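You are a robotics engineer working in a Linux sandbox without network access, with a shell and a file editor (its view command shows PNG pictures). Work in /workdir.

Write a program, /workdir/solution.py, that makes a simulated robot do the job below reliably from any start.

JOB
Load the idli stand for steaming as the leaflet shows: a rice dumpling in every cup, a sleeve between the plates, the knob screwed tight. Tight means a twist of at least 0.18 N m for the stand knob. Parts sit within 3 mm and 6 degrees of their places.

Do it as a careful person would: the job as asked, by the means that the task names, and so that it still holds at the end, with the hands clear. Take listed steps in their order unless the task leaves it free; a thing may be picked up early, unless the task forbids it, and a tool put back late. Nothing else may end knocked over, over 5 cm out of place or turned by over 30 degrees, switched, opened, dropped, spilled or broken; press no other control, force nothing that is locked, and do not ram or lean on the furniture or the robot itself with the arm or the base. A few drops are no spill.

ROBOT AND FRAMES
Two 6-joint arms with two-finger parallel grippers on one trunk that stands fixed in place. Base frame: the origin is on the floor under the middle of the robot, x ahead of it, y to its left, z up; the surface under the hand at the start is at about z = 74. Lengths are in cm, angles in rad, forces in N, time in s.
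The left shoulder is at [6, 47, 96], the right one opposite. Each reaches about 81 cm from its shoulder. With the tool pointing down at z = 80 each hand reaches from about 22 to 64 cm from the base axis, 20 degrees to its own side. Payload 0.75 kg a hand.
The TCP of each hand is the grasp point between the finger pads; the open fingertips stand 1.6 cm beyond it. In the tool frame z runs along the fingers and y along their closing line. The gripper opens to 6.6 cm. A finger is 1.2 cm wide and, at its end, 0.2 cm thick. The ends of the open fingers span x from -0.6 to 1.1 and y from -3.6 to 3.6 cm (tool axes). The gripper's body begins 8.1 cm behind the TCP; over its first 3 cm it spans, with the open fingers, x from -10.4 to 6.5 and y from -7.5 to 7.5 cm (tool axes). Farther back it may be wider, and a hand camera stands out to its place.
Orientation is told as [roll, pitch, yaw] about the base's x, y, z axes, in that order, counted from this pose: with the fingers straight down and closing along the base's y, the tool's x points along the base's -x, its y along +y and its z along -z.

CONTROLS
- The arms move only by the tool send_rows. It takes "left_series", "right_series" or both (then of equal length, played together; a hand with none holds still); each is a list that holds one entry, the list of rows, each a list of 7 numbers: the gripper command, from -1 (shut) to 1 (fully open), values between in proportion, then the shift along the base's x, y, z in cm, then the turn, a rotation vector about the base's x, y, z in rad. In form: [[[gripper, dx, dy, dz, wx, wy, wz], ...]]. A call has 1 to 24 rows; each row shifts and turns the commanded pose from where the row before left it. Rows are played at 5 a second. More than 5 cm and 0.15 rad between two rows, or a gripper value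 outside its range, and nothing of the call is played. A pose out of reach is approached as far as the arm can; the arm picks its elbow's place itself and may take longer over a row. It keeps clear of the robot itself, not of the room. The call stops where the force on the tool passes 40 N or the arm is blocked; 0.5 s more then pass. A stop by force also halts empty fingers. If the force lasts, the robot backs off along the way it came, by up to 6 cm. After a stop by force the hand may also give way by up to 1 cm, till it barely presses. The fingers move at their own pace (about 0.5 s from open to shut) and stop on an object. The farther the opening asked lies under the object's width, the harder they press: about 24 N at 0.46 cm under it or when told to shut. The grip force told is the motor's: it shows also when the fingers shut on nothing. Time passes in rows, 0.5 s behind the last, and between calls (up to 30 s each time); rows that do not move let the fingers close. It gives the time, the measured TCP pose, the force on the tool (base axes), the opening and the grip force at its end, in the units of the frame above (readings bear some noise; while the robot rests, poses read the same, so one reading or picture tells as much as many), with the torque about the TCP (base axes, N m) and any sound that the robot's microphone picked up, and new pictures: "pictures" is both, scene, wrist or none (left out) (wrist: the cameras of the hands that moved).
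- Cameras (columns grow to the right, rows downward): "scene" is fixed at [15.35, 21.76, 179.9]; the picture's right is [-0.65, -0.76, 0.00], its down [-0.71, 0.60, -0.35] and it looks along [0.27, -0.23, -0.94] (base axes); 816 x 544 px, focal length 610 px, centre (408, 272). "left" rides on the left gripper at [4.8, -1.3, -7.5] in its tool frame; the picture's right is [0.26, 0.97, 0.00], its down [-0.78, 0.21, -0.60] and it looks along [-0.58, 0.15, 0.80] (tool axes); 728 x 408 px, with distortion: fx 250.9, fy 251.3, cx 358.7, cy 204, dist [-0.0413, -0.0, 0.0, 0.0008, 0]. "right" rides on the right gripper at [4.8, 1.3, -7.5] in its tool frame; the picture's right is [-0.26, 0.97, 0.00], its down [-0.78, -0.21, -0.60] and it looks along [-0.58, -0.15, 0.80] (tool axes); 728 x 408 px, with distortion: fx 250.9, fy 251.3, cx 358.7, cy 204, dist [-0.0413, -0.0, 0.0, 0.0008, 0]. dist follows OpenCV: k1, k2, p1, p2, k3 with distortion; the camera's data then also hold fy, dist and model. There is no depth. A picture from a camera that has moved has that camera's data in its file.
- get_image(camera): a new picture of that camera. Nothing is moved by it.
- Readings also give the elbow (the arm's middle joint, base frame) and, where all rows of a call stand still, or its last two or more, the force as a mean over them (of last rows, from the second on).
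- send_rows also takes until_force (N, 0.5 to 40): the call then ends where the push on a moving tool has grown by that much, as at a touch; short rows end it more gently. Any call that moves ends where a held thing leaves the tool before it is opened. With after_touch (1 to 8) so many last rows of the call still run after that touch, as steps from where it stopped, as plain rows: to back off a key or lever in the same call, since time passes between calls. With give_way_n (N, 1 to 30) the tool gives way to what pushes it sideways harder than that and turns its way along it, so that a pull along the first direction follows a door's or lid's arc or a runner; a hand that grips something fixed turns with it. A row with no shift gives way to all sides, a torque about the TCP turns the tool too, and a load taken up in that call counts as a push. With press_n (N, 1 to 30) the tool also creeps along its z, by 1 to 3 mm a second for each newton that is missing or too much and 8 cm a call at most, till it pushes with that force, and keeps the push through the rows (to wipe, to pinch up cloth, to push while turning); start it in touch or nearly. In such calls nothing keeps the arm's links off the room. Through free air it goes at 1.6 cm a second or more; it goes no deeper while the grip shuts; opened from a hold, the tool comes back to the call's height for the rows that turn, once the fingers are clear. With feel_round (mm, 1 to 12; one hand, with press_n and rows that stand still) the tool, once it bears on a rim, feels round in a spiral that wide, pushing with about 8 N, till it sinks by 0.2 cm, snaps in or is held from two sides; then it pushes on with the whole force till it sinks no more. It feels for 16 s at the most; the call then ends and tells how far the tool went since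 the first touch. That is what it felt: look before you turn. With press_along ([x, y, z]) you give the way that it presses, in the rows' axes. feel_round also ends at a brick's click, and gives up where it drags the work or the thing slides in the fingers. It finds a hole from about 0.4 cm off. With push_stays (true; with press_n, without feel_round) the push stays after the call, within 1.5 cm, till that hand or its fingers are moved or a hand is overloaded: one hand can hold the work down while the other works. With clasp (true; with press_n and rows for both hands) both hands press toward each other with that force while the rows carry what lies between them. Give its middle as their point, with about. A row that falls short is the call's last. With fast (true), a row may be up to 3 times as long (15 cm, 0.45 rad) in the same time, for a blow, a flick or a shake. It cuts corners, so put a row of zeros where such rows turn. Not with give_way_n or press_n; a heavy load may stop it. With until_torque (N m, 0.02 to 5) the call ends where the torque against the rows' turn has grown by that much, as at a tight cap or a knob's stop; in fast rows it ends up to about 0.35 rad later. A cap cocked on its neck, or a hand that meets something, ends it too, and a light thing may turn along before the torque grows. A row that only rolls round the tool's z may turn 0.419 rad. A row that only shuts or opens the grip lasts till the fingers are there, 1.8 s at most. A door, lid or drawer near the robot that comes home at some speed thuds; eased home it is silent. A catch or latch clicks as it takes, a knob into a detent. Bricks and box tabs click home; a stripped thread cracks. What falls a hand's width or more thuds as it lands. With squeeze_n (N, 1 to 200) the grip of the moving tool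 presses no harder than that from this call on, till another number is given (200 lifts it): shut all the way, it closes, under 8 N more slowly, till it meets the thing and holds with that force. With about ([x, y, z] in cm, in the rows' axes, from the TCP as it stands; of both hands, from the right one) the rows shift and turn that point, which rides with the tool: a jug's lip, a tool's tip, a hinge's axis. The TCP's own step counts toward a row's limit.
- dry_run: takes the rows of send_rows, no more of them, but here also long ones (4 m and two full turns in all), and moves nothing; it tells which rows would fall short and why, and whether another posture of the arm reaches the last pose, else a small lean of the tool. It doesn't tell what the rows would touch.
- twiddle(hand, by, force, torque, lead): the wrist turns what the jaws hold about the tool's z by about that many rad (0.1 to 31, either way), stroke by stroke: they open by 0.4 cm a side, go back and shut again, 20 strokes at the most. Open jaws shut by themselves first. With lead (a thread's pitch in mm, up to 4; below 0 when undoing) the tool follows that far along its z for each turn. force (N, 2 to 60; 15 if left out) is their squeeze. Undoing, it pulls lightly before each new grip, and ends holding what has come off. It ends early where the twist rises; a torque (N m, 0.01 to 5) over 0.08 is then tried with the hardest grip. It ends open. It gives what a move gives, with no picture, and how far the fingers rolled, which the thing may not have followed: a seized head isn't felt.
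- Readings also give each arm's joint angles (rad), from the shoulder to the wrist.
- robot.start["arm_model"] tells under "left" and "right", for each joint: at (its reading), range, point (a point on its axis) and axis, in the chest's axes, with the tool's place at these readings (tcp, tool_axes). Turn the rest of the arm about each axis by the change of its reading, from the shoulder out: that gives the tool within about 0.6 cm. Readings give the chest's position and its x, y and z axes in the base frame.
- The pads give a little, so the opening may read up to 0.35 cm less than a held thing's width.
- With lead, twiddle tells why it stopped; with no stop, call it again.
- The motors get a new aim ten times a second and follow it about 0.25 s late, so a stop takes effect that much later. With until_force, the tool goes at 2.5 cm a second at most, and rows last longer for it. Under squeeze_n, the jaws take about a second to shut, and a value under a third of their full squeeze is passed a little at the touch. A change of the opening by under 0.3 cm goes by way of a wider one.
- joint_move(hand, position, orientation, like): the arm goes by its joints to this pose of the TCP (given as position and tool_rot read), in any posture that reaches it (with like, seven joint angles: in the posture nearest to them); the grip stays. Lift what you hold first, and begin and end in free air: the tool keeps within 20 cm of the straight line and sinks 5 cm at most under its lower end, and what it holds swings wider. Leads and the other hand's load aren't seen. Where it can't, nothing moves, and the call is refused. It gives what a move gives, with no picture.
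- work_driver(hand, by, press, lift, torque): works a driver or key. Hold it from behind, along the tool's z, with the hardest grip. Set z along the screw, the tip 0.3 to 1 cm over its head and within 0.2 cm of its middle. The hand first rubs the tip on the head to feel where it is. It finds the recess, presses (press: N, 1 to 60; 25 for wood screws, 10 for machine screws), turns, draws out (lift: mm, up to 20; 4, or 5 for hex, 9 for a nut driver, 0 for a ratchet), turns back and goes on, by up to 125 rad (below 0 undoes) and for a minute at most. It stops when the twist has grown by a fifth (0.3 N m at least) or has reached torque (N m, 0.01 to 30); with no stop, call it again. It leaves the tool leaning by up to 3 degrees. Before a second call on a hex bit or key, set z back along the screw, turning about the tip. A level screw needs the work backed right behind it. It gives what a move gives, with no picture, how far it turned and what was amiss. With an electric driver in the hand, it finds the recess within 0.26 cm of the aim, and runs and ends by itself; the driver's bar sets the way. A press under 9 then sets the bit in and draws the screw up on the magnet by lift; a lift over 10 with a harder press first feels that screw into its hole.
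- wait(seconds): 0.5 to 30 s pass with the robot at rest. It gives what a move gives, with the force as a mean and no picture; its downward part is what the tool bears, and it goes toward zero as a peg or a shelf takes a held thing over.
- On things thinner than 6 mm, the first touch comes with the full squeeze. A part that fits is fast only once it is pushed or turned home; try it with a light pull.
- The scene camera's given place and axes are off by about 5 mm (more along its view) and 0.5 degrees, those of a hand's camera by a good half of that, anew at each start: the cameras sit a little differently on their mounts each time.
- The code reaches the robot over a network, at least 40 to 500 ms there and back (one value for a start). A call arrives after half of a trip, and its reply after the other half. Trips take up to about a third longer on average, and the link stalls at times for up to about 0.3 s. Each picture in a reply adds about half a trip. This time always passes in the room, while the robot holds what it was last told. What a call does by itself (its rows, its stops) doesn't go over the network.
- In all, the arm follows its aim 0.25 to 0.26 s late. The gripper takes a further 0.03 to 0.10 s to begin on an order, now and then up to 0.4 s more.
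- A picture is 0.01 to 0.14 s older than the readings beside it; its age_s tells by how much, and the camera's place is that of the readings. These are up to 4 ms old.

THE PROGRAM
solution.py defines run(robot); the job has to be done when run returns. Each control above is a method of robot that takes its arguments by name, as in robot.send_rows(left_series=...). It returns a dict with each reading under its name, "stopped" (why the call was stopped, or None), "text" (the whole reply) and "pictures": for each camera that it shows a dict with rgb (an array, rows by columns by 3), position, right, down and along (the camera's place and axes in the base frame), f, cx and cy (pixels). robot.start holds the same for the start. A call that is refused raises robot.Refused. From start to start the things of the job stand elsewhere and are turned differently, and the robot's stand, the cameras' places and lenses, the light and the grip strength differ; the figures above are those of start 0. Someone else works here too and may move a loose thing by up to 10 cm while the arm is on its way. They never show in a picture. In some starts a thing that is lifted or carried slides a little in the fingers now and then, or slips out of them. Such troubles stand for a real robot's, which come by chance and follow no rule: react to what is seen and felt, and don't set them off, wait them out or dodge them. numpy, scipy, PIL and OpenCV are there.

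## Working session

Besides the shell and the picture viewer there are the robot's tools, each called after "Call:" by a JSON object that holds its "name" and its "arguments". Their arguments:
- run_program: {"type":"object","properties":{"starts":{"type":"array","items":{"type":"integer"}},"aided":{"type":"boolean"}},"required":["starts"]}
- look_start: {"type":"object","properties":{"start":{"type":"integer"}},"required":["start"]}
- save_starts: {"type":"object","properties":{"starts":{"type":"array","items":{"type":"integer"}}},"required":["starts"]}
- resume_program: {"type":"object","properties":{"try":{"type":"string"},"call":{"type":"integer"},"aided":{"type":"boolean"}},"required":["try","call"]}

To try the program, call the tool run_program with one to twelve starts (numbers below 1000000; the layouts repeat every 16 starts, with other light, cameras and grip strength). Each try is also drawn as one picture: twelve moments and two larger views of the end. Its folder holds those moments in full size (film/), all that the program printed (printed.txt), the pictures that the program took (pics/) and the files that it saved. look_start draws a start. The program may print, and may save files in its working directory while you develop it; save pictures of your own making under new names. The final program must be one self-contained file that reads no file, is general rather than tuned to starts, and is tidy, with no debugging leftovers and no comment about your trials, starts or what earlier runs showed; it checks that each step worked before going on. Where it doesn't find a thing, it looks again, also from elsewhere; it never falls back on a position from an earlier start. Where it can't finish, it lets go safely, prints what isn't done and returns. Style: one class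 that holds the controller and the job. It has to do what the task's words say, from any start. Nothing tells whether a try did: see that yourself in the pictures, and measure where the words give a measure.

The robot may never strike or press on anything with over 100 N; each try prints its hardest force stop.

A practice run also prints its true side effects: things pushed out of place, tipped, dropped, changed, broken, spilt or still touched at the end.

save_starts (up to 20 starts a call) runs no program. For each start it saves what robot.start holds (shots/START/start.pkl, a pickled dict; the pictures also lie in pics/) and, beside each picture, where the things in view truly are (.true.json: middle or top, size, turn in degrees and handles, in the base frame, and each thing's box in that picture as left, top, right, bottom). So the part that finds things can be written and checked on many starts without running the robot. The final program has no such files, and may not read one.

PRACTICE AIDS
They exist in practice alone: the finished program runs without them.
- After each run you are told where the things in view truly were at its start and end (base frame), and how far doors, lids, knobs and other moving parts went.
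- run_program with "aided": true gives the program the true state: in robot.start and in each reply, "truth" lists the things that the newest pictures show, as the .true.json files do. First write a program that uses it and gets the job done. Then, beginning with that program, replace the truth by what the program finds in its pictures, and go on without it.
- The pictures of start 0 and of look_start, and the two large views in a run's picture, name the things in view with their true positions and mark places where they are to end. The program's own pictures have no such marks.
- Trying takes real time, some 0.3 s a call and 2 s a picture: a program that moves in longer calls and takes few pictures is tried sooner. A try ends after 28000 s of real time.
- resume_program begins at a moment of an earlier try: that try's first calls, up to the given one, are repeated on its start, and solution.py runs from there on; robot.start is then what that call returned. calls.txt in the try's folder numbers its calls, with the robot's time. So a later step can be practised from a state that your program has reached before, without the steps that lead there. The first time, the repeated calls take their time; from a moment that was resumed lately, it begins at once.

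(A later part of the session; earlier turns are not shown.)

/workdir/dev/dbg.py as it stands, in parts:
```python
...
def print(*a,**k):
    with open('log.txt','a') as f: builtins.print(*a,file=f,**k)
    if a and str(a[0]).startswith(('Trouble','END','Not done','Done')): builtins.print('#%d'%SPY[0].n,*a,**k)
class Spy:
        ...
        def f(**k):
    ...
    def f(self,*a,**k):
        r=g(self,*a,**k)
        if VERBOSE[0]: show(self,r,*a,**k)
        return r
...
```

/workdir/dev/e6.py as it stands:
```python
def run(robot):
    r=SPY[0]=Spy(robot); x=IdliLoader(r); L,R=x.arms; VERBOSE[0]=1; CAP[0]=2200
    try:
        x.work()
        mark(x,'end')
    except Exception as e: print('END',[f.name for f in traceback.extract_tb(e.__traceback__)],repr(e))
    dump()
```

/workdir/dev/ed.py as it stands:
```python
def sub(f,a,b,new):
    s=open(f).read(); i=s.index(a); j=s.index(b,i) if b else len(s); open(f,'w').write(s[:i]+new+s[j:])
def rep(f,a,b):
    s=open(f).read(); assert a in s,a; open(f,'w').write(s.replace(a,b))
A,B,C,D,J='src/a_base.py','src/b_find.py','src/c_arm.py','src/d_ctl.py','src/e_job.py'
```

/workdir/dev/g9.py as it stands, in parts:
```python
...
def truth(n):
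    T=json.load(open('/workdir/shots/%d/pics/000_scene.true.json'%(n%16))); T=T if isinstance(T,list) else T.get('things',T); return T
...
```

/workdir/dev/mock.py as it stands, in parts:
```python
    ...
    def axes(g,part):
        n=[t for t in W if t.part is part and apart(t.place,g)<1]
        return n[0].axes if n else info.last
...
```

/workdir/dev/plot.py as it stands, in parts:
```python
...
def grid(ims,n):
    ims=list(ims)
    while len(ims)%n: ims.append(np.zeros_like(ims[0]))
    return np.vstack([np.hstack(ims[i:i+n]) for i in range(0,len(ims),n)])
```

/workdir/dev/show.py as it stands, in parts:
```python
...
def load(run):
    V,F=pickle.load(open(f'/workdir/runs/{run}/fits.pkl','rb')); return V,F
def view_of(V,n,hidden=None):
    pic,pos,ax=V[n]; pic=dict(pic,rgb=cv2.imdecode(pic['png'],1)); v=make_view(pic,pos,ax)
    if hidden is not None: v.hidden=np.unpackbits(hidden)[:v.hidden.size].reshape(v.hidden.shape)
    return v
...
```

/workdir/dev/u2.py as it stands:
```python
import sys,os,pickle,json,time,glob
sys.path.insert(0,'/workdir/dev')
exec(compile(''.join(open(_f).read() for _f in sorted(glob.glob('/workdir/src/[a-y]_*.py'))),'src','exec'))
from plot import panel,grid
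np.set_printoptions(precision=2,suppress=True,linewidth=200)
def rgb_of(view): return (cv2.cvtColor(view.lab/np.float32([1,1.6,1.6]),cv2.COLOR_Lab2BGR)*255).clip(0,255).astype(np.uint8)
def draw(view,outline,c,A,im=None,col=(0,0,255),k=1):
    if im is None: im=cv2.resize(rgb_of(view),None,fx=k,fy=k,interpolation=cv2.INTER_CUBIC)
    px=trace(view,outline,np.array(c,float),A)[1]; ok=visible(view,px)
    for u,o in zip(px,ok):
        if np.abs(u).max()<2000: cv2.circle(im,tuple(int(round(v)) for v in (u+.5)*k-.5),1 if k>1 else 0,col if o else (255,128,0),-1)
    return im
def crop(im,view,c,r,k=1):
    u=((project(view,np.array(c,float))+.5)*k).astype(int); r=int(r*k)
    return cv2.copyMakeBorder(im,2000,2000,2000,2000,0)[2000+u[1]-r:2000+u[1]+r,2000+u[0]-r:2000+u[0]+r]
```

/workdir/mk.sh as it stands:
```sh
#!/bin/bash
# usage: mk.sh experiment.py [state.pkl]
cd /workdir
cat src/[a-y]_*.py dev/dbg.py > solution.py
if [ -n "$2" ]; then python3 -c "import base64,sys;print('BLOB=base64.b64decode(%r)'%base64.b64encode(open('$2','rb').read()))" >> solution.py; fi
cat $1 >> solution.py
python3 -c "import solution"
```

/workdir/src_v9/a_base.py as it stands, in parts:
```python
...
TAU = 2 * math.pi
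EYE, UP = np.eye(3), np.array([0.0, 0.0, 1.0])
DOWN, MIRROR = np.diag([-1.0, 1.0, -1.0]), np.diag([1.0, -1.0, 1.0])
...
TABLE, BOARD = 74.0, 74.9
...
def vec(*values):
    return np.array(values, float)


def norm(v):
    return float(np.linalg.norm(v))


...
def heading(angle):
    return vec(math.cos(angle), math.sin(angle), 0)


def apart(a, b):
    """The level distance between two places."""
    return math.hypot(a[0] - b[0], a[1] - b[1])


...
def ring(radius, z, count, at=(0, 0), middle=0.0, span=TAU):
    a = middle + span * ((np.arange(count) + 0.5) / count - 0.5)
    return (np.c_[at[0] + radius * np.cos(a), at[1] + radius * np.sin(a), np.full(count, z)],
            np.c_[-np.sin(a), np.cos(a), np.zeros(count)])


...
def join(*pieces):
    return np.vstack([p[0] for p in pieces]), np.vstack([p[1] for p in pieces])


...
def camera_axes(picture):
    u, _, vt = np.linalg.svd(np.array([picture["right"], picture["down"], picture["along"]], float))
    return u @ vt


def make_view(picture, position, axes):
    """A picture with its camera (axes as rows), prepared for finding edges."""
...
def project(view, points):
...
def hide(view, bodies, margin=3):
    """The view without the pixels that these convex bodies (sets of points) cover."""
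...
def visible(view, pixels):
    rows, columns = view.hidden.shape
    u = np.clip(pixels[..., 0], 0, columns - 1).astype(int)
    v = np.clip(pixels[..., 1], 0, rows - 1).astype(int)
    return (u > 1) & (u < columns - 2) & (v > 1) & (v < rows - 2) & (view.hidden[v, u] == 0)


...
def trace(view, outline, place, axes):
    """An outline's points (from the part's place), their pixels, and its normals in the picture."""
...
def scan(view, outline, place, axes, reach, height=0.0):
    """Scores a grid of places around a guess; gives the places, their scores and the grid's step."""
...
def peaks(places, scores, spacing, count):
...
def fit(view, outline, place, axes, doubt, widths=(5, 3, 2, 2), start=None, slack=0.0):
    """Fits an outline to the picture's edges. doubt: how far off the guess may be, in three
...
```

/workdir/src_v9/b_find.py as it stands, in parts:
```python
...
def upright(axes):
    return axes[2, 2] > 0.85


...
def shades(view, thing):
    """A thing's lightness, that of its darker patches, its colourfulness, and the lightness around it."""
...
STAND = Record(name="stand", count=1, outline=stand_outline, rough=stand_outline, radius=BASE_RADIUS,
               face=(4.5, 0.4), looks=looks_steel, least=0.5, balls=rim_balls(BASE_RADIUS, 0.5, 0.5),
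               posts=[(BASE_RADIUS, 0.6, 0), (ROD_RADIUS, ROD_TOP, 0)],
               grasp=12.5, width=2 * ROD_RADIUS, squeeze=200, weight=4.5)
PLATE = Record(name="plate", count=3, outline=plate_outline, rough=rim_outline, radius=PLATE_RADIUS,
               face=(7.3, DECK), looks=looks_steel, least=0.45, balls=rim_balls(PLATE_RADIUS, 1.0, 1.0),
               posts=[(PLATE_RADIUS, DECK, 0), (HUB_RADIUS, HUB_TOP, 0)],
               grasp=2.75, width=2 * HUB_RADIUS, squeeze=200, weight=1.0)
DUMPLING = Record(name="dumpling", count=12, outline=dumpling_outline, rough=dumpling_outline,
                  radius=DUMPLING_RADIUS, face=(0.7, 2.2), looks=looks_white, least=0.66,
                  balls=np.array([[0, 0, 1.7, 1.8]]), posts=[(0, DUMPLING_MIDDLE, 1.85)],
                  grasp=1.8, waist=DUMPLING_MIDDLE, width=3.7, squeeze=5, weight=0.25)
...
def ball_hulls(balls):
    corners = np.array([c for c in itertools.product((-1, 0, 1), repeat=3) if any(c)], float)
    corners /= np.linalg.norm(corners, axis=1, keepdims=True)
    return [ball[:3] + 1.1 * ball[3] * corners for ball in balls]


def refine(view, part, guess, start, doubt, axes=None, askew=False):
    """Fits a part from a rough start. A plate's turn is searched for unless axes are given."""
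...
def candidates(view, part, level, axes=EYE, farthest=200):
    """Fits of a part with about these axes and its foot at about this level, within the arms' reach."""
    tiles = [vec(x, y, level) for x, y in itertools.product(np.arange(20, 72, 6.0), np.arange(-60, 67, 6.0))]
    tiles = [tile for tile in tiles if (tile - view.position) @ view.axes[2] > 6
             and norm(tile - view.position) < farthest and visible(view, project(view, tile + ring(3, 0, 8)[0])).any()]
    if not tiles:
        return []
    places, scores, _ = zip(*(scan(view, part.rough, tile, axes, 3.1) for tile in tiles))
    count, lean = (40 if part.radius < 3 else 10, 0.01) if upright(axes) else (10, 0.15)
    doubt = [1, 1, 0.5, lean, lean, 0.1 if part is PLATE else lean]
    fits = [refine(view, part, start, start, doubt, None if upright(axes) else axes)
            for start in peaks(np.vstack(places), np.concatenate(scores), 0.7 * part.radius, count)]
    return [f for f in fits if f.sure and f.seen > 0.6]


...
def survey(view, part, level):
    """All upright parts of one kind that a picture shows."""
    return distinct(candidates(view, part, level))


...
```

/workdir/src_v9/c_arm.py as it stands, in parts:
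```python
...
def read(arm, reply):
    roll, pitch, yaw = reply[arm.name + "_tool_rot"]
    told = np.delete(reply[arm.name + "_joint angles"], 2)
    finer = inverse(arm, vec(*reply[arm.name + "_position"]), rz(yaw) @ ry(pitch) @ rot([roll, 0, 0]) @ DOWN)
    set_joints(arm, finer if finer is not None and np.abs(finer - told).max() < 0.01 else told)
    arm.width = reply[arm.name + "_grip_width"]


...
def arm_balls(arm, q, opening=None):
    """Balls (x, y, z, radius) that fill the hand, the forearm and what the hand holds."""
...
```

View /workdir/dev/a.png

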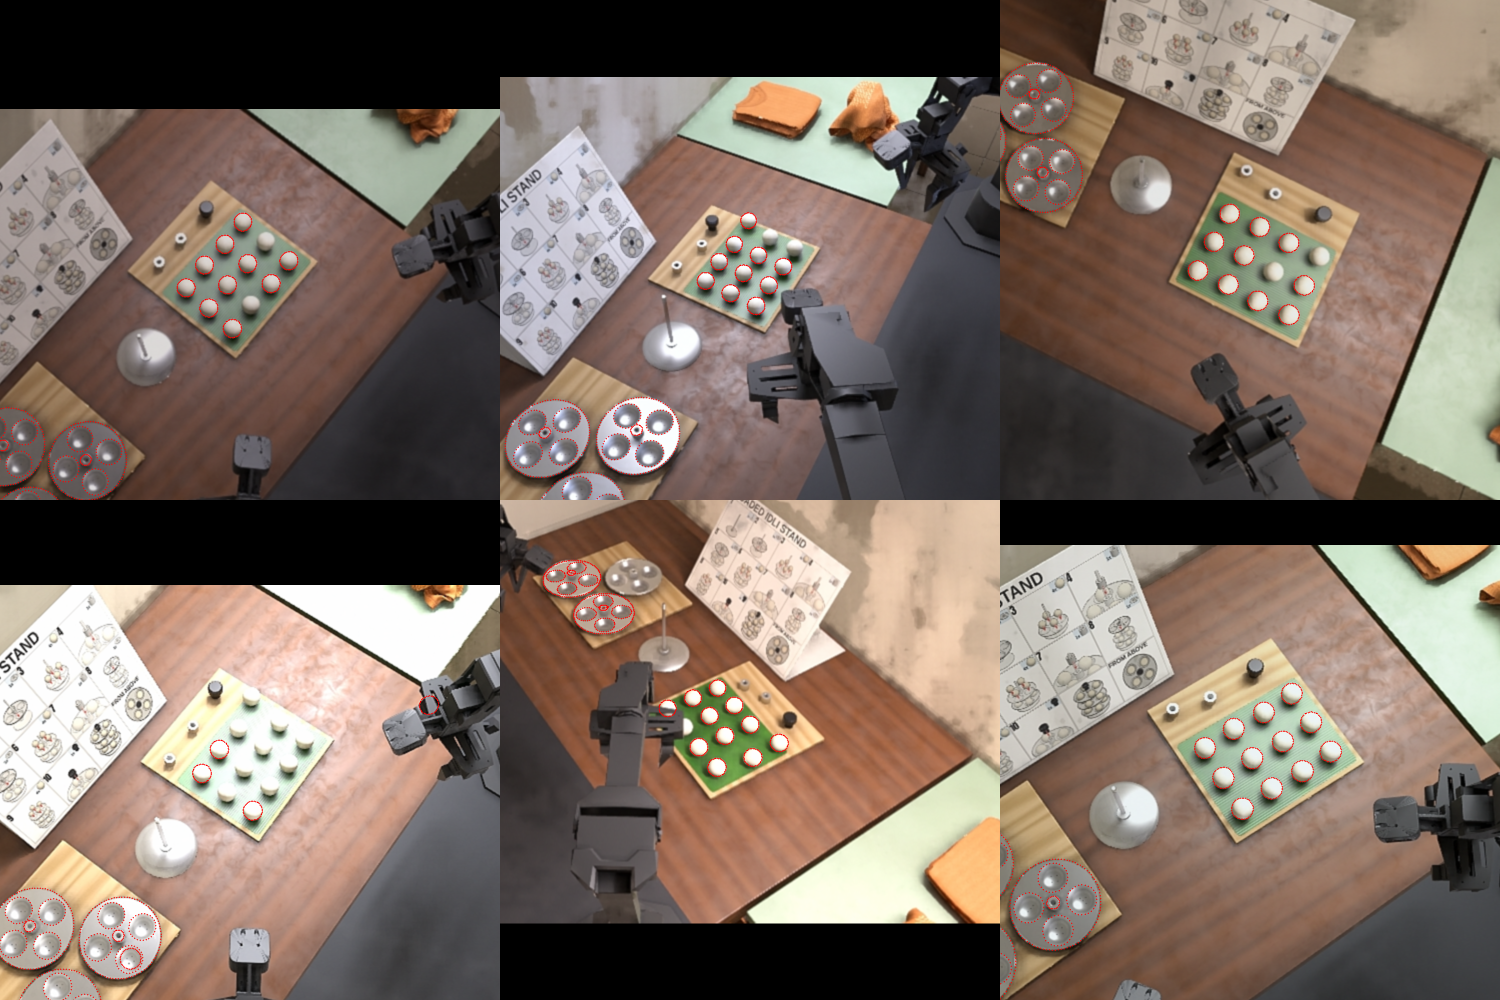

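```bash
cd /workdir/dev && cat > g10.py <<'E'
from g9 import *
from multiprocessing import Pool
def allpeaks(view,part,level,count):
    tiles = [vec(x, y, level) for x, y in itertools.product(np.arange(20, 72, 6.0), np.arange(-60, 67, 6.0))]
    tiles = [tile for tile in tiles if (tile - view.position) @ view.axes[2] > 6 and visible(view, project(view, tile + ring(3, 0, 8)[0])).any()]
    places, scores, _ = zip(*(scan(view, part.rough, tile, EYE, 3.1) for tile in tiles))
    return peaks(np.vstack(places), np.concatenate(scores), 0.7 * part.radius, count)
def one(run):
    V,F=load(run); out=[]
    if 3 not in V: return out
    v=view_of(V,3); fs=u2.survey(v,DUMPLING,BOARD); P=None
    for t in truth(int(run[9:])):
        if 'dumpl' in t['name'] and 'board' not in t['name'] and all(apart(t['centre'],f.place)>2 for f in fs):
            g=vec(*t['centre'][:2],BOARD); r=max((u2.refine(v,DUMPLING,g+d,g+d,[1,1,.5,.01,.01,.01]) for d in [0*UP]+[.5*heading(k) for k in range(6)]),key=lambda f:f.quality)
            P=P or allpeaks(v,DUMPLING,BOARD,200)
            near=[(i,p) for i,p in enumerate(P) if apart(p,r.place)<1.4]
            s='%s q %.2f'%(run[9:],r.quality)
            for i,p in near:
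                a=u2.fit(v,dumpling_outline,p,EYE,[1,1,.5,.01,.01,.01]); b=u2.fit(v,dumpling_outline,p,EYE,[1,1,.5,.01,.01,.01],(3,2,2))
                s+=' | rank %d off %.2f -> q %.2f off %.2f ; narrow q %.2f'%(i,apart(p,r.place),a.quality,apart(a.place,r.place),b.quality)
            out.append(s)
    return out
if __name__=='__main__':
    runs=[r.split('/')[-2] for r in sorted(glob.glob('/workdir/runs/02[67]_*/fits.pkl')+glob.glob('/workdir/runs/03*/fits.pkl'))]
    with Pool(2) as P:
        for o in P.map(one,runs):
            for s in o: print(s)
E
time python3 g10.py
```

```text
33 q 0.60 | rank 29 off 0.63 -> q 0.60 off 0.04 ; narrow q 0.60 | rank 91 off 1.11 -> q 0.41 off 0.83 ; narrow q 0.37
38 q 0.73 | rank 75 off 1.01 -> q 0.51 off 1.23 ; narrow q 0.49 | rank 192 off 1.03 -> q 0.71 off 0.11 ; narrow q 0.67
38 q 0.56 | rank 156 off 0.05 -> q 0.53 off 0.07 ; narrow q 0.53
45 q 0.94 | rank 11 off 0.68 -> q 0.61 off 0.97 ; narrow q 0.60
62 q 0.90 | rank 7 off 0.85 -> q 0.50 off 0.91 ; narrow q 0.47
62 q 0.91 | rank 6 off 0.77 -> q 0.55 off 1.08 ; narrow q 0.55 | rank 160 off 0.63 -> q 0.88 off 0.01 ; narrow q 0.88
74 q 0.86 | rank 84 off 0.19 -> q 0.86 off 0.19 ; narrow q 0.86
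74 q 0.90 | rank 48 off 0.05 -> q 0.87 off 0.09 ; narrow q 0.87
80 q 0.97 | rank 8 off 0.53 -> q 0.54 off 0.70 ; narrow q 0.52
84 q 0.84 | rank 50 off 0.93 -> q 0.64 off 0.97 ; narrow q 0.64
84 q 0.75 | rank 132 off 1.15 -> q 0.46 off 1.10 ; narrow q 0.50
84 q 0.76
84 q 0.56 | rank 48 off 1.21 -> q 0.59 off 1.54 ; narrow q 0.62
84 q 0.73
84 q 0.53
84 q 0.67 | rank 189 off 1.04 -> q 0.67 off 0.03 ; narrow q 0.56
84 q 0.53 | rank 174 off 1.38 -> q 0.31 off 1.30 ; narrow q 0.34
87 q 0.50 | rank 25 off 0.15 -> q 0.44 off 0.00 ; narrow q 0.49
87 q 0.39 | rank 19 off 0.90 -> q 0.36 off 1.14 ; narrow q 0.36
87 q 0.37 | rank 22 off 1.17 -> q 0.57 off 0.86 ; narrow q 0.55
87 q 0.41 | rank 18 off 1.39 -> q 0.35 off 1.50 ; narrow q 0.34
87 q 0.40 | rank 14 off 1.08 -> q 0.51 off 1.36 ; narrow q 0.37
93 q 0.86 | rank 10 off 0.54 -> q 0.46 off 0.76 ; narrow q 0.46
real	0m14.846s
user	0m27.631s
sys	0m0.582s
```

Call:
{"name": "save_starts", "arguments": {"starts": [1020,1021,1022,1023,1024,1025,1026,1027,1028,1029,1030,1031,1032,1033,1034,1035,1036,1037,1038,1039]}}

```text
shots/1020: start.pkl, pics/000_scene.true.json, pics/000_right.true.json, pics/000_left.true.json
shots/1021: start.pkl, pics/000_scene.true.json, pics/000_right.true.json, pics/000_left.true.json
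shots/1022: start.pkl, pics/000_scene.true.json, pics/000_right.true.json, pics/000_left.true.json
shots/1023: start.pkl, pics/000_scene.true.json, pics/000_right.true.json, pics/000_left.true.json
shots/1024: start.pkl, pics/000_scene.true.json, pics/000_right.true.json, pics/000_left.true.json
shots/1025: start.pkl, pics/000_scene.true.json, pics/000_right.true.json, pics/000_left.true.json
shots/1026: start.pkl, pics/000_scene.true.json, pics/000_right.true.json, pics/000_left.true.json
shots/1027: start.pkl, pics/000_scene.true.json, pics/000_right.true.json, pics/000_left.true.json
shots/1028: start.pkl, pics/000_scene.true.json, pics/000_right.true.json, pics/000_left.true.json
shots/1029: start.pkl, pics/000_scene.true.json, pics/000_right.true.json, pics/000_left.true.json
shots/1030: start.pkl, pics/000_scene.true.json, pics/000_right.true.json, pics/000_left.true.json
shots/1031: start.pkl, pics/000_scene.true.json, pics/000_right.true.json, pics/000_left.true.json
shots/1032: start.pkl, pics/000_scene.true.json, pics/000_right.true.json, pics/000_left.true.json
shots/1033: start.pkl, pics/000_scene.true.json, pics/000_right.true.json, pics/000_left.true.json
shots/1034: start.pkl, pics/000_scene.true.json, pics/000_right.true.json, pics/000_left.true.json
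shots/1035: start.pkl, pics/000_scene.true.json, pics/000_right.true.json, pics/000_left.true.json
shots/1036: start.pkl, pics/000_scene.true.json, pics/000_right.true.json, pics/000_left.true.json
shots/1037: start.pkl, pics/000_scene.true.json, pics/000_right.true.json, pics/000_left.true.json
shots/1038: start.pkl, pics/000_scene.true.json, pics/000_right.true.json, pics/000_left.true.json
shots/1039: start.pkl, pics/000_scene.true.json, pics/000_right.true.json, pics/000_left.true.json
```

Call:
{"name": "save_starts", "arguments": {"starts": [1040,1041,1042,1043,1044,1045,1046,1047,1048,1049,1050,1051,1052,1053,1054,1055,1056,1057,1058,1059]}}

```text
shots/1040: start.pkl, pics/000_scene.true.json, pics/000_right.true.json, pics/000_left.true.json
shots/1041: start.pkl, pics/000_scene.true.json, pics/000_right.true.json, pics/000_left.true.json
shots/1042: start.pkl, pics/000_scene.true.json, pics/000_right.true.json, pics/000_left.true.json
shots/1043: start.pkl, pics/000_scene.true.json, pics/000_right.true.json, pics/000_left.true.json
shots/1044: start.pkl, pics/000_scene.true.json, pics/000_right.true.json, pics/000_left.true.json
shots/1045: start.pkl, pics/000_scene.true.json, pics/000_right.true.json, pics/000_left.true.json
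shots/1046: start.pkl, pics/000_scene.true.json, pics/000_right.true.json, pics/000_left.true.json
shots/1047: start.pkl, pics/000_scene.true.json, pics/000_right.true.json, pics/000_left.true.json
shots/1048: start.pkl, pics/000_scene.true.json, pics/000_right.true.json, pics/000_left.true.json
shots/1049: start.pkl, pics/000_scene.true.json, pics/000_right.true.json, pics/000_left.true.json
shots/1050: start.pkl, pics/000_scene.true.json, pics/000_right.true.json, pics/000_left.true.json
shots/1051: start.pkl, pics/000_scene.true.json, pics/000_right.true.json, pics/000_left.true.json
shots/1052: start.pkl, pics/000_scene.true.json, pics/000_right.true.json, pics/000_left.true.json
shots/1053: start.pkl, pics/000_scene.true.json, pics/000_right.true.json, pics/000_left.true.json
shots/1054: start.pkl, pics/000_scene.true.json, pics/000_right.true.json, pics/000_left.true.json
shots/1055: start.pkl, pics/000_scene.true.json, pics/000_right.true.json, pics/000_left.true.json
shots/1056: start.pkl, pics/000_scene.true.json, pics/000_right.true.json, pics/000_left.true.json
shots/1057: start.pkl, pics/000_scene.true.json, pics/000_right.true.json, pics/000_left.true.json
shots/1058: start.pkl, pics/000_scene.true.json, pics/000_right.true.json, pics/000_left.true.json
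shots/1059: start.pkl, pics/000_scene.true.json, pics/000_right.true.json, pics/000_left.true.json
```

Call:
{"name": "save_starts", "arguments": {"starts": [1060,1061,1062,1063,1064,1065,1066,1067,1068,1069,1070,1071,1072,1073,1074,1075,1076,1077,1078,1079]}}

```text
shots/1060: start.pkl, pics/000_scene.true.json, pics/000_right.true.json, pics/000_left.true.json
shots/1061: start.pkl, pics/000_scene.true.json, pics/000_right.true.json, pics/000_left.true.json
shots/1062: start.pkl, pics/000_scene.true.json, pics/000_right.true.json, pics/000_left.true.json
shots/1063: start.pkl, pics/000_scene.true.json, pics/000_right.true.json, pics/000_left.true.json
shots/1064: start.pkl, pics/000_scene.true.json, pics/000_right.true.json, pics/000_left.true.json
shots/1065: start.pkl, pics/000_scene.true.json, pics/000_right.true.json, pics/000_left.true.json
shots/1066: start.pkl, pics/000_scene.true.json, pics/000_right.true.json, pics/000_left.true.json
shots/1067: start.pkl, pics/000_scene.true.json, pics/000_right.true.json, pics/000_left.true.json
shots/1068: start.pkl, pics/000_scene.true.json, pics/000_right.true.json, pics/000_left.true.json
shots/1069: start.pkl, pics/000_scene.true.json, pics/000_right.true.json, pics/000_left.true.json
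shots/1070: start.pkl, pics/000_scene.true.json, pics/000_right.true.json, pics/000_left.true.json
shots/1071: start.pkl, pics/000_scene.true.json, pics/000_right.true.json, pics/000_left.true.json
shots/1072: start.pkl, pics/000_scene.true.json, pics/000_right.true.json, pics/000_left.true.json
shots/1073: start.pkl, pics/000_scene.true.json, pics/000_right.true.json, pics/000_left.true.json
shots/1074: start.pkl, pics/000_scene.true.json, pics/000_right.true.json, pics/000_left.true.json
shots/1075: start.pkl, pics/000_scene.true.json, pics/000_right.true.json, pics/000_left.true.json
shots/1076: start.pkl, pics/000_scene.true.json, pics/000_right.true.json, pics/000_left.true.json
shots/1077: start.pkl, pics/000_scene.true.json, pics/000_right.true.json, pics/000_left.true.json
shots/1078: start.pkl, pics/000_scene.true.json, pics/000_right.true.json, pics/000_left.true.json
shots/1079: start.pkl, pics/000_scene.true.json, pics/000_right.true.json, pics/000_left.true.json
```

Call:
{"name": "save_starts", "arguments": {"starts": [1080,1081,1082,1083,1084,1085,1086,1087,1088,1089,1090,1091,1092,1093,1094,1095,1096,1097,1098,1099]}}

```text
shots/1080: start.pkl, pics/000_scene.true.json, pics/000_right.true.json, pics/000_left.true.json
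shots/1081: start.pkl, pics/000_scene.true.json, pics/000_right.true.json, pics/000_left.true.json
shots/1082: start.pkl, pics/000_scene.true.json, pics/000_right.true.json, pics/000_left.true.json
shots/1083: start.pkl, pics/000_scene.true.json, pics/000_right.true.json, pics/000_left.true.json
shots/1084: start.pkl, pics/000_scene.true.json, pics/000_right.true.json, pics/000_left.true.json
shots/1085: start.pkl, pics/000_scene.true.json, pics/000_right.true.json, pics/000_left.true.json
shots/1086: start.pkl, pics/000_scene.true.json, pics/000_right.true.json, pics/000_left.true.json
shots/1087: start.pkl, pics/000_scene.true.json, pics/000_right.true.json, pics/000_left.true.json
shots/1088: start.pkl, pics/000_scene.true.json, pics/000_right.true.json, pics/000_left.true.json
shots/1089: start.pkl, pics/000_scene.true.json, pics/000_right.true.json, pics/000_left.true.json
shots/1090: start.pkl, pics/000_scene.true.json, pics/000_right.true.json, pics/000_left.true.json
shots/1091: start.pkl, pics/000_scene.true.json, pics/000_right.true.json, pics/000_left.true.json
shots/1092: start.pkl, pics/000_scene.true.json, pics/000_right.true.json, pics/000_left.true.json
shots/1093: start.pkl, pics/000_scene.true.json, pics/000_right.true.json, pics/000_left.true.json
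shots/1094: start.pkl, pics/000_scene.true.json, pics/000_right.true.json, pics/000_left.true.json
shots/1095: start.pkl, pics/000_scene.true.json, pics/000_right.true.json, pics/000_left.true.json
shots/1096: start.pkl, pics/000_scene.true.json, pics/000_right.true.json, pics/000_left.true.json
shots/1097: start.pkl, pics/000_scene.true.json, pics/000_right.true.json, pics/000_left.true.json
shots/1098: start.pkl, pics/000_scene.true.json, pics/000_right.true.json, pics/000_left.true.json
shots/1099: start.pkl, pics/000_scene.true.json, pics/000_right.true.json, pics/000_left.true.json
```

```bash
cd /workdir/dev && cat > g11.py <<'E'
from show import *
from multiprocessing import Pool
import os
def scene(n):
    S=pickle.load(open('/workdir/shots/%d/start.pkl'%n,'rb')); pic=S['pictures']['scene']
    arms=[]
    for name in ('left','right'):
        m=S['arm_model'][name]
        a=Record(name=name,sign=1 if name=='left' else -1,side=MIRROR if name=='left' else EYE,shoulder=np.round(S['chest position'],1)+m['point'][1],limits=np.delete(m['range'],2,0).T,error=np.zeros(12),held=None); read(a,S); arms.append(a)
    v=hide(make_view(pic,pic['position'],camera_axes(pic)),[h for a in arms for h in ball_hulls(arm_balls(a,a.q))])
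    T=json.load(open('/workdir/shots/%d/pics/000_scene.true.json'%n)); T=T if isinstance(T,list) else T.get('things',T)
    return v,T
def one(n):
    v,T=scene(n); out=[n]; t0=time.process_time()
    for part,key,z in ((DUMPLING,'dumpling',BOARD),(PLATE,'idli plate',BOARD),(STAND,'idli stand',TABLE)):
        tt=[vec(*t['centre'][:2],z) for t in T if t['name'].endswith(key)]; fs=u2.survey(v,part,z)
        vis=[p for p in tt if visible(v,trace(v,part.rough,p,EYE)[1]).mean()>.85]
        good=[f for f in fs if f.quality>(.62 if part is not STAND else 0)]
        if part is DUMPLING: fs=[f for f in fs if all(apart(f.place,t['centre'])>7 for t in T if t['name']=='idli plate')]
        out.append((len(vis),sum(any(apart(p,f.place)<2.6 for f in good) for p in vis),[round(float(f.quality),2) for f in fs if all(apart(p,f.place)>2.6 for p in tt)]))
    return out+[time.process_time()-t0]
if __name__=='__main__':
    with Pool(2) as P: R=P.map(one,list(range(16))+list(range(1000,1100)))
    for k,name in enumerate(('dumpling','plate','stand'),1):
        print(name,'visible',sum(r[k][0] for r in R),'found',sum(r[k][1] for r in R),'false',sum(len(r[k][2]) for r in R),'max false q',max([q for r in R for q in r[k][2]]+[0]))
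        print('   ',' '.join('%d:%d/%d'%(r[0],r[k][1],r[k][0]) for r in R if r[k][1]<r[k][0]-(k==1)))
    print('cpu',np.mean([r[-1] for r in R]))
E
time python3 g11.py
```

```text
dumpling visible 1010 found 980 false 215 max false q 1.0
    1006:5/7 1032:7/10 1045:8/10 1056:0/10 1068:8/10 1086:8/10
plate visible 304 found 304 false 1 max false q 0.48
    
stand visible 54 found 54 false 2 max false q 0.54
    
cpu 1.846857514896551
real	1m52.098s
user	3m36.005s
sys	0m0.698s
```

```bash
cd /workdir/dev && python3 - <<'E'
s=open('g11.py').read()
s=s.replace("""    T=json.load(open('/workdir/shots/%d/pics/000_scene.true.json'%n)); T=T if isinstance(T,list) else T.get('things',T)
""","""    T=[]
    for m in [m for m in list(range(16))+list(range(1000,1100)) if m%16==n%16]:
      for c in ('scene','left','right'):
        U=json.load(open('/workdir/shots/%d/pics/000_%s.true.json'%(m,c))); U=U if isinstance(U,list) else U.get('things',U)
        for u in U:
            if 'centre' in u and all(u['name']!=t['name'] or apart(u['centre'],t['centre'])>2.5 for t in T): T.append(u)
""")
open('g11.py','w').write(s)
E
cat > g12.py <<'E'
from g11 import *
ims=[]
for n in map(int,sys.argv[1].split(',')):
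    v,T=scene(n); fs=u2.survey(v,DUMPLING,BOARD); print(n,len(fs),sum('rice' in t['name'] for t in T))
    im=cv2.resize(rgb_of(v),None,fx=2,fy=2,interpolation=cv2.INTER_CUBIC)
    for f in fs: draw(v,dumpling_outline,f.place,EYE,im,k=2)
    out=[]
    for t in T:
        if 'rice' in t['name'] and all(apart(t['centre'],f.place)>2 for f in fs):
            g=vec(*t['centre'][:2],BOARD); r=max((u2.refine(v,DUMPLING,g+d,g+d,[1,1,.5,.01,.01,.01]) for d in [0*UP]+[a*heading(k) for k in range(6) for a in (.5,1)]),key=lambda f:f.quality)
            sh=u2.shades(v,r); out.append('q%.2f%s seen %.1f L%.0f/%.0f c%.2f'%(r.quality,'+' if r.sure else '-',r.seen,sh.light,sh.around,sh.colour))
    print('   ',*out,sep=' | ')
    ims.append(crop(im,v,vec(52,-17,76),200,2).copy())
cv2.imwrite('/workdir/dev/a.png',grid([cv2.resize(i,(500,500)) for i in ims],3))
E
python3 g12.py 1056,1032,1006,1045,1068,1086
```

```text
1056 12 10
    | q0.54- seen 1.0 L22/50 c0.54 | q0.53- seen 1.0 L32/54 c0.37 | q0.48- seen 1.0 L59/57 c0.09 | q0.51- seen 1.0 L18/56 c0.35 | q0.54- seen 1.0 L26/55 c0.44 | q0.43- seen 1.0 L22/57 c0.30 | q0.40- seen 1.0 L30/60 c0.35 | q0.43- seen 1.0 L39/62 c0.34 | q0.43- seen 1.0 L51/53 c0.35 | q0.35- seen 1.0 L31/57 c0.29
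1032 8 10
    | q0.92+ seen 1.0 L100/87 c0.02 | q0.90+ seen 1.0 L99/67 c0.05 | q0.90+ seen 1.0 L100/81 c0.02
1006 7 10
    | q0.84+ seen 0.3 L95/53 c0.09 | q0.97+ seen 0.5 L95/68 c0.08 | q0.96+ seen 1.0 L97/78 c0.08 | q0.96+ seen 1.0 L96/74 c0.10
1045 10 10
    | q0.92+ seen 1.0 L89/62 c0.12 | q0.92+ seen 1.0 L94/74 c0.10
1068 11 10
    | q0.88+ seen 1.0 L95/62 c0.15 | q0.90+ seen 1.0 L97/69 c0.13
1086 9 10
    | q0.89+ seen 1.0 L99/72 c0.08 | q0.84+ seen 1.0 L99/78 c0.08
```

View /workdir/dev/a.png

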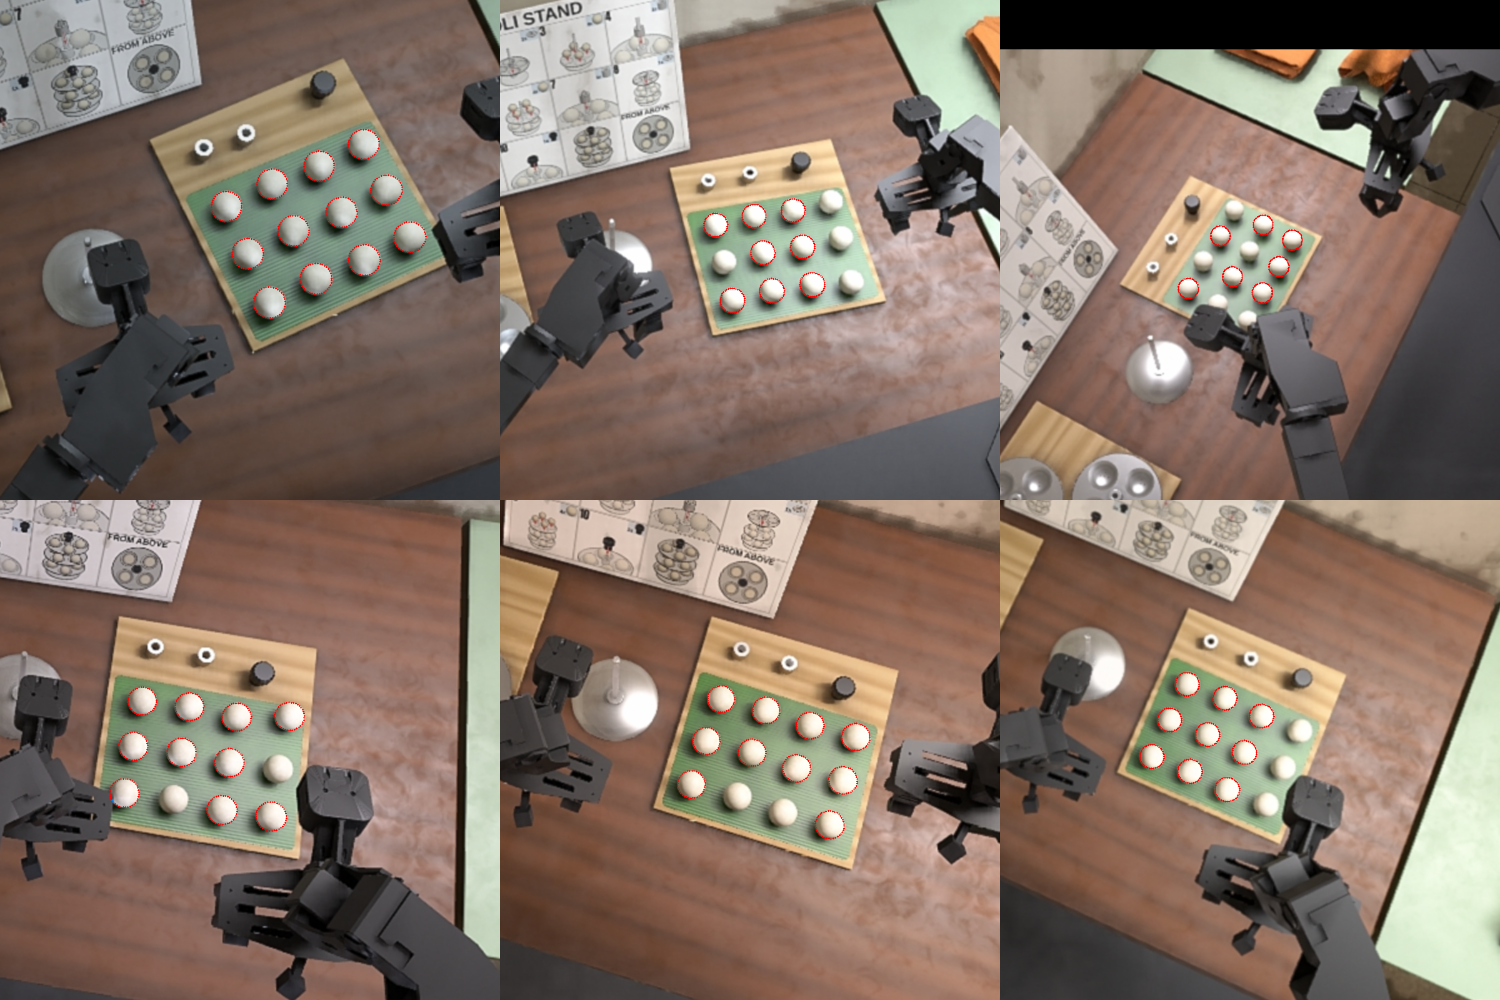

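```bash
cd /workdir && python3 - <<'E'
import sys; sys.path.insert(0,'dev')
from ed import *
rep(B,"""    fits = [refine(view, part, start, start, doubt, None if upright(axes) else axes)
            for start in peaks(np.vstack(places), np.concatenate(scores), 0.7 * part.radius, count)]
""","""    starts = peaks(np.vstack(places), np.concatenate(scores), 0.7 * part.radius, count)
    if part is DUMPLING:  # its shadow draws the scan aside
        starts += [start + 0.8 * heading(k * TAU / 5) for start in starts for k in range(5)]
    fits = [refine(view, part, start, start, doubt, None if upright(axes) else axes) for start in starts]
""")
rep(B,"count, lean = (40 if part.radius < 3 else 10, 0.01)","count, lean = (50 if part.radius < 3 else 10, 0.01)")
E
cd dev && cat > g13.py <<'E'
from g11 import *
def one(n):
    v,T=scene(n); t0=time.process_time(); fs=u2.survey(v,DUMPLING,BOARD); t1=time.process_time()-t0; ps=u2.survey(v,PLATE,BOARD)
    D=[vec(*t['centre'][:2],BOARD) for t in T if 'rice' in t['name']]; P=[vec(*t['centre'][:2],BOARD) for t in T if t['name']=='idli plate']
    def shift(found,true):
        if not found: return vec(0,0)
        c=[(f.place-p)[:2] for f in found for p in true if apart(f.place,p)<5]
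        if not c: return vec(0,0)
        return max(c,key=lambda s:sum(norm(s-o)<.6 for o in c)-.3*norm(s))
    sd,sp=shift(fs,D),shift(ps,P); D=[d+np.r_[sd,0] for d in D]
    vis=[p for p in D if visible(v,trace(v,dumpling_outline,p,EYE)[1]).mean()>.85]
    c=np.mean(D,0); false=[round(float(f.quality),2) for f in fs if all(apart(p,f.place)>1 for p in D) and not(apart(f.place,D[-1])<14 and abs(f.place[0]-D[-1][0])<1.5 and f.quality>.8) and all(apart(f.place,p.place)>7 for p in ps)]
    return n,sd,sp,len(vis),sum(any(apart(p,f.place)<1 for f in fs) for p in vis),false,t1
if __name__=='__main__':
    with Pool(2) as P: R=P.map(one,list(range(16))+list(range(1000,1100)))
    print('visible',sum(r[3] for r in R),'found',sum(r[4] for r in R),[(r[0],r[4],r[3]) for r in R if r[4]<r[3]],'false',[(r[0],r[5]) for r in R if r[5]],'cpu',np.mean([r[-1] for r in R]))
    R.sort(key=lambda r:-max(norm(r[1]),norm(r[2])))
    for r in R[:10]: print(r[0],r[1],r[2])
    print('rms',np.sqrt(np.mean([norm(r[1])**2 for r in R])))
E
time python3 g13.py; python3 g9.py | grep start
```

```text
visible 1025 found 1024 [(1003, 8, 9)] false [(0, [0.7]), (1, [0.92]), (4, [0.95]), (7, [0.98]), (10, [0.9]), (14, [0.67]), (1002, [0.9]), (1006, [0.67]), (1008, [0.96]), (1009, [0.95]), (1010, [0.7]), (1012, [0.9]), (1015, [0.96]), (1017, [0.68]), (1018, [0.92]), (1025, [0.97]), (1028, [0.92]), (1034, [0.98]), (1037, [0.8]), (1041, [0.96]), (1043, [0.66]), (1044, [0.87]), (1047, [0.94]), (1050, [0.93, 0.84, 0.76]), (1056, [0.95]), (1057, [0.91]), (1060, [0.93]), (1063, [0.97]), (1066, [0.99]), (1072, [0.66]), (1073, [0.91]), (1075, [0.67]), (1076, [0.9]), (1077, [0.67]), (1079, [0.98]), (1082, [0.69]), (1088, [0.88]), (1089, [0.9]), (1092, [0.99, 0.68]), (1098, [0.95])] cpu 0.9933993165517243
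1056 [ 2.22 -1.41] [ 1.58 -1.06]
1031 [-1.57 -0.42] [-1.72 -0.73]
7 [-0.27 -1.81] [-0.35 -1.51]
1061 [-0.71  1.48] [-0.99  1.52]
1044 [0.51 1.5 ] [0.48 1.52]
1046 [-1.38 -0.78] [-1.38 -0.59]
1074 [-0.64 -1.12] [-0.86 -1.29]
1022 [ 0.96 -0.58] [ 1.43 -0.53]
1036 [ 1.15 -0.95] [ 0.76 -0.33]
11 [-0.18 -1.46] [-0.1  -1.27]
rms 0.8616193411706627
027_start62 12 3
030_start74 10 3
031_start93 12 3
031_start84 10 3
026_start33 13 2
029_start45 13 3
real	1m43.702s
user	3m18.453s
sys	0m0.521s
```

```bash
cd /workdir/dev && cat > g14.py <<'E'
from show import *
R=[]
for n in range(1000,1100):
    S=pickle.load(open('/workdir/shots/%d/start.pkl'%n,'rb')); r={'n':n}
    for c in ('scene','left','right'):
        g=cv2.cvtColor(S['pictures'][c]['rgb'],cv2.COLOR_RGB2GRAY).astype(np.float32)
        r[c[0]+'med']=np.median(g); r[c[0]+'sat']=(g>250).mean()
        r[c[0]+'noise']=np.median(np.abs(g-cv2.GaussianBlur(g,(0,0),1)))
        gr=lambda s:np.percentile(np.hypot(*np.gradient(cv2.GaussianBlur(g,(0,0),s))),99.5)
        r[c[0]+'sharp']=gr(.5)/gr(2.5)
    p=S['pictures']['scene']; r['scale']=p['f']/norm(vec(50,-17,76)-p['position']); r['elev']=np.degrees(np.arcsin((p['position'][2]-76)/norm(vec(50,10,76)-p['position'])))
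    r['f']=S['pictures']['right']['f']; r['chest']=S['chest position'][2]; r['cx']=S['chest position'][0]
    R.append(r)
for k in list(R[0])[1:]:
    R.sort(key=lambda r:r[k]); print(k,[(r['n'],round(float(r[k]),2)) for r in R[:3]],'med',round(float(R[50][k]),2),[(r['n'],round(float(r[k]),2)) for r in R[-3:]])
E
python3 g14.py
```

```text
smed [(1018, 75.0), (1053, 76.0), (1016, 78.0)] med 100.0 [(1049, 133.0), (1060, 136.0), (1025, 139.0)]
ssat [(1043, 0.0), (1015, 0.0), (1022, 0.0)] med 0.0 [(1097, 0.04), (1072, 0.05), (1062, 0.07)]
snoise [(1019, 0.63), (1085, 0.64), (1031, 0.64)] med 0.7 [(1021, 0.81), (1033, 0.83), (1060, 0.84)]
ssharp [(1086, 2.74), (1031, 2.76), (1085, 2.76)] med 3.39 [(1076, 4.31), (1049, 4.31), (1012, 4.45)]
lmed [(1023, 43.0), (1016, 63.0), (1022, 66.0)] med 91.0 [(1060, 111.0), (1047, 113.0), (1000, 116.0)]
lsat [(1023, 0.0), (1016, 0.0), (1022, 0.0)] med 0.01 [(1060, 0.08), (1010, 0.08), (1000, 0.09)]
lnoise [(1023, 0.52), (1033, 0.56), (1098, 0.57)] med 0.62 [(1020, 0.69), (1032, 0.71), (1015, 0.74)]
lsharp [(1042, 1.99), (1033, 1.99), (1068, 2.07)] med 2.57 [(1095, 3.07), (1015, 3.1), (1037, 3.13)]
rmed [(1085, 71.0), (1022, 79.0), (1043, 82.0)] med 103.0 [(1010, 129.0), (1066, 137.0), (1060, 141.0)]
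rsat [(1085, 0.0), (1022, 0.0), (1043, 0.0)] med 0.0 [(1060, 0.1), (1066, 0.11), (1090, 0.14)]
rnoise [(1065, 0.58), (1049, 0.58), (1043, 0.58)] med 0.62 [(1069, 0.73), (1020, 0.73), (1061, 0.74)]
rsharp [(1052, 1.95), (1065, 1.96), (1039, 1.98)] med 2.45 [(1033, 2.9), (1069, 2.94), (1027, 2.99)]
scale [(1006, 4.07), (1018, 4.22), (1070, 4.25)] med 6.0 [(1097, 7.58), (1066, 7.97), (1013, 8.38)]
elev [(1013, 39.2), (1081, 40.36), (1072, 40.7)] med 72.43 [(1089, 79.08), (1049, 79.53), (1028, 79.88)]
f [(1013, 250.9), (1081, 250.9), (1072, 250.9)] med 250.9 [(1089, 250.9), (1049, 250.9), (1028, 250.9)]
chest [(1092, 95.98), (1082, 95.98), (1067, 95.98)] med 96.0 [(1020, 96.02), (1016, 96.02), (1049, 96.02)]
cx [(1008, -0.02), (1071, -0.02), (1038, -0.02)] med 0.0 [(1001, 0.02), (1091, 0.02), (1000, 0.02)]
```

```bash
cd /workdir && python3 dev/lint.py | grep -v "unused local"; cp -r src src_v10; ./mk.sh dev/e6.py
```

```text
unused globals {'run'}
unused methods {'work', '__init__'} unknown attrs set()
long lines 0 lines 1890
```

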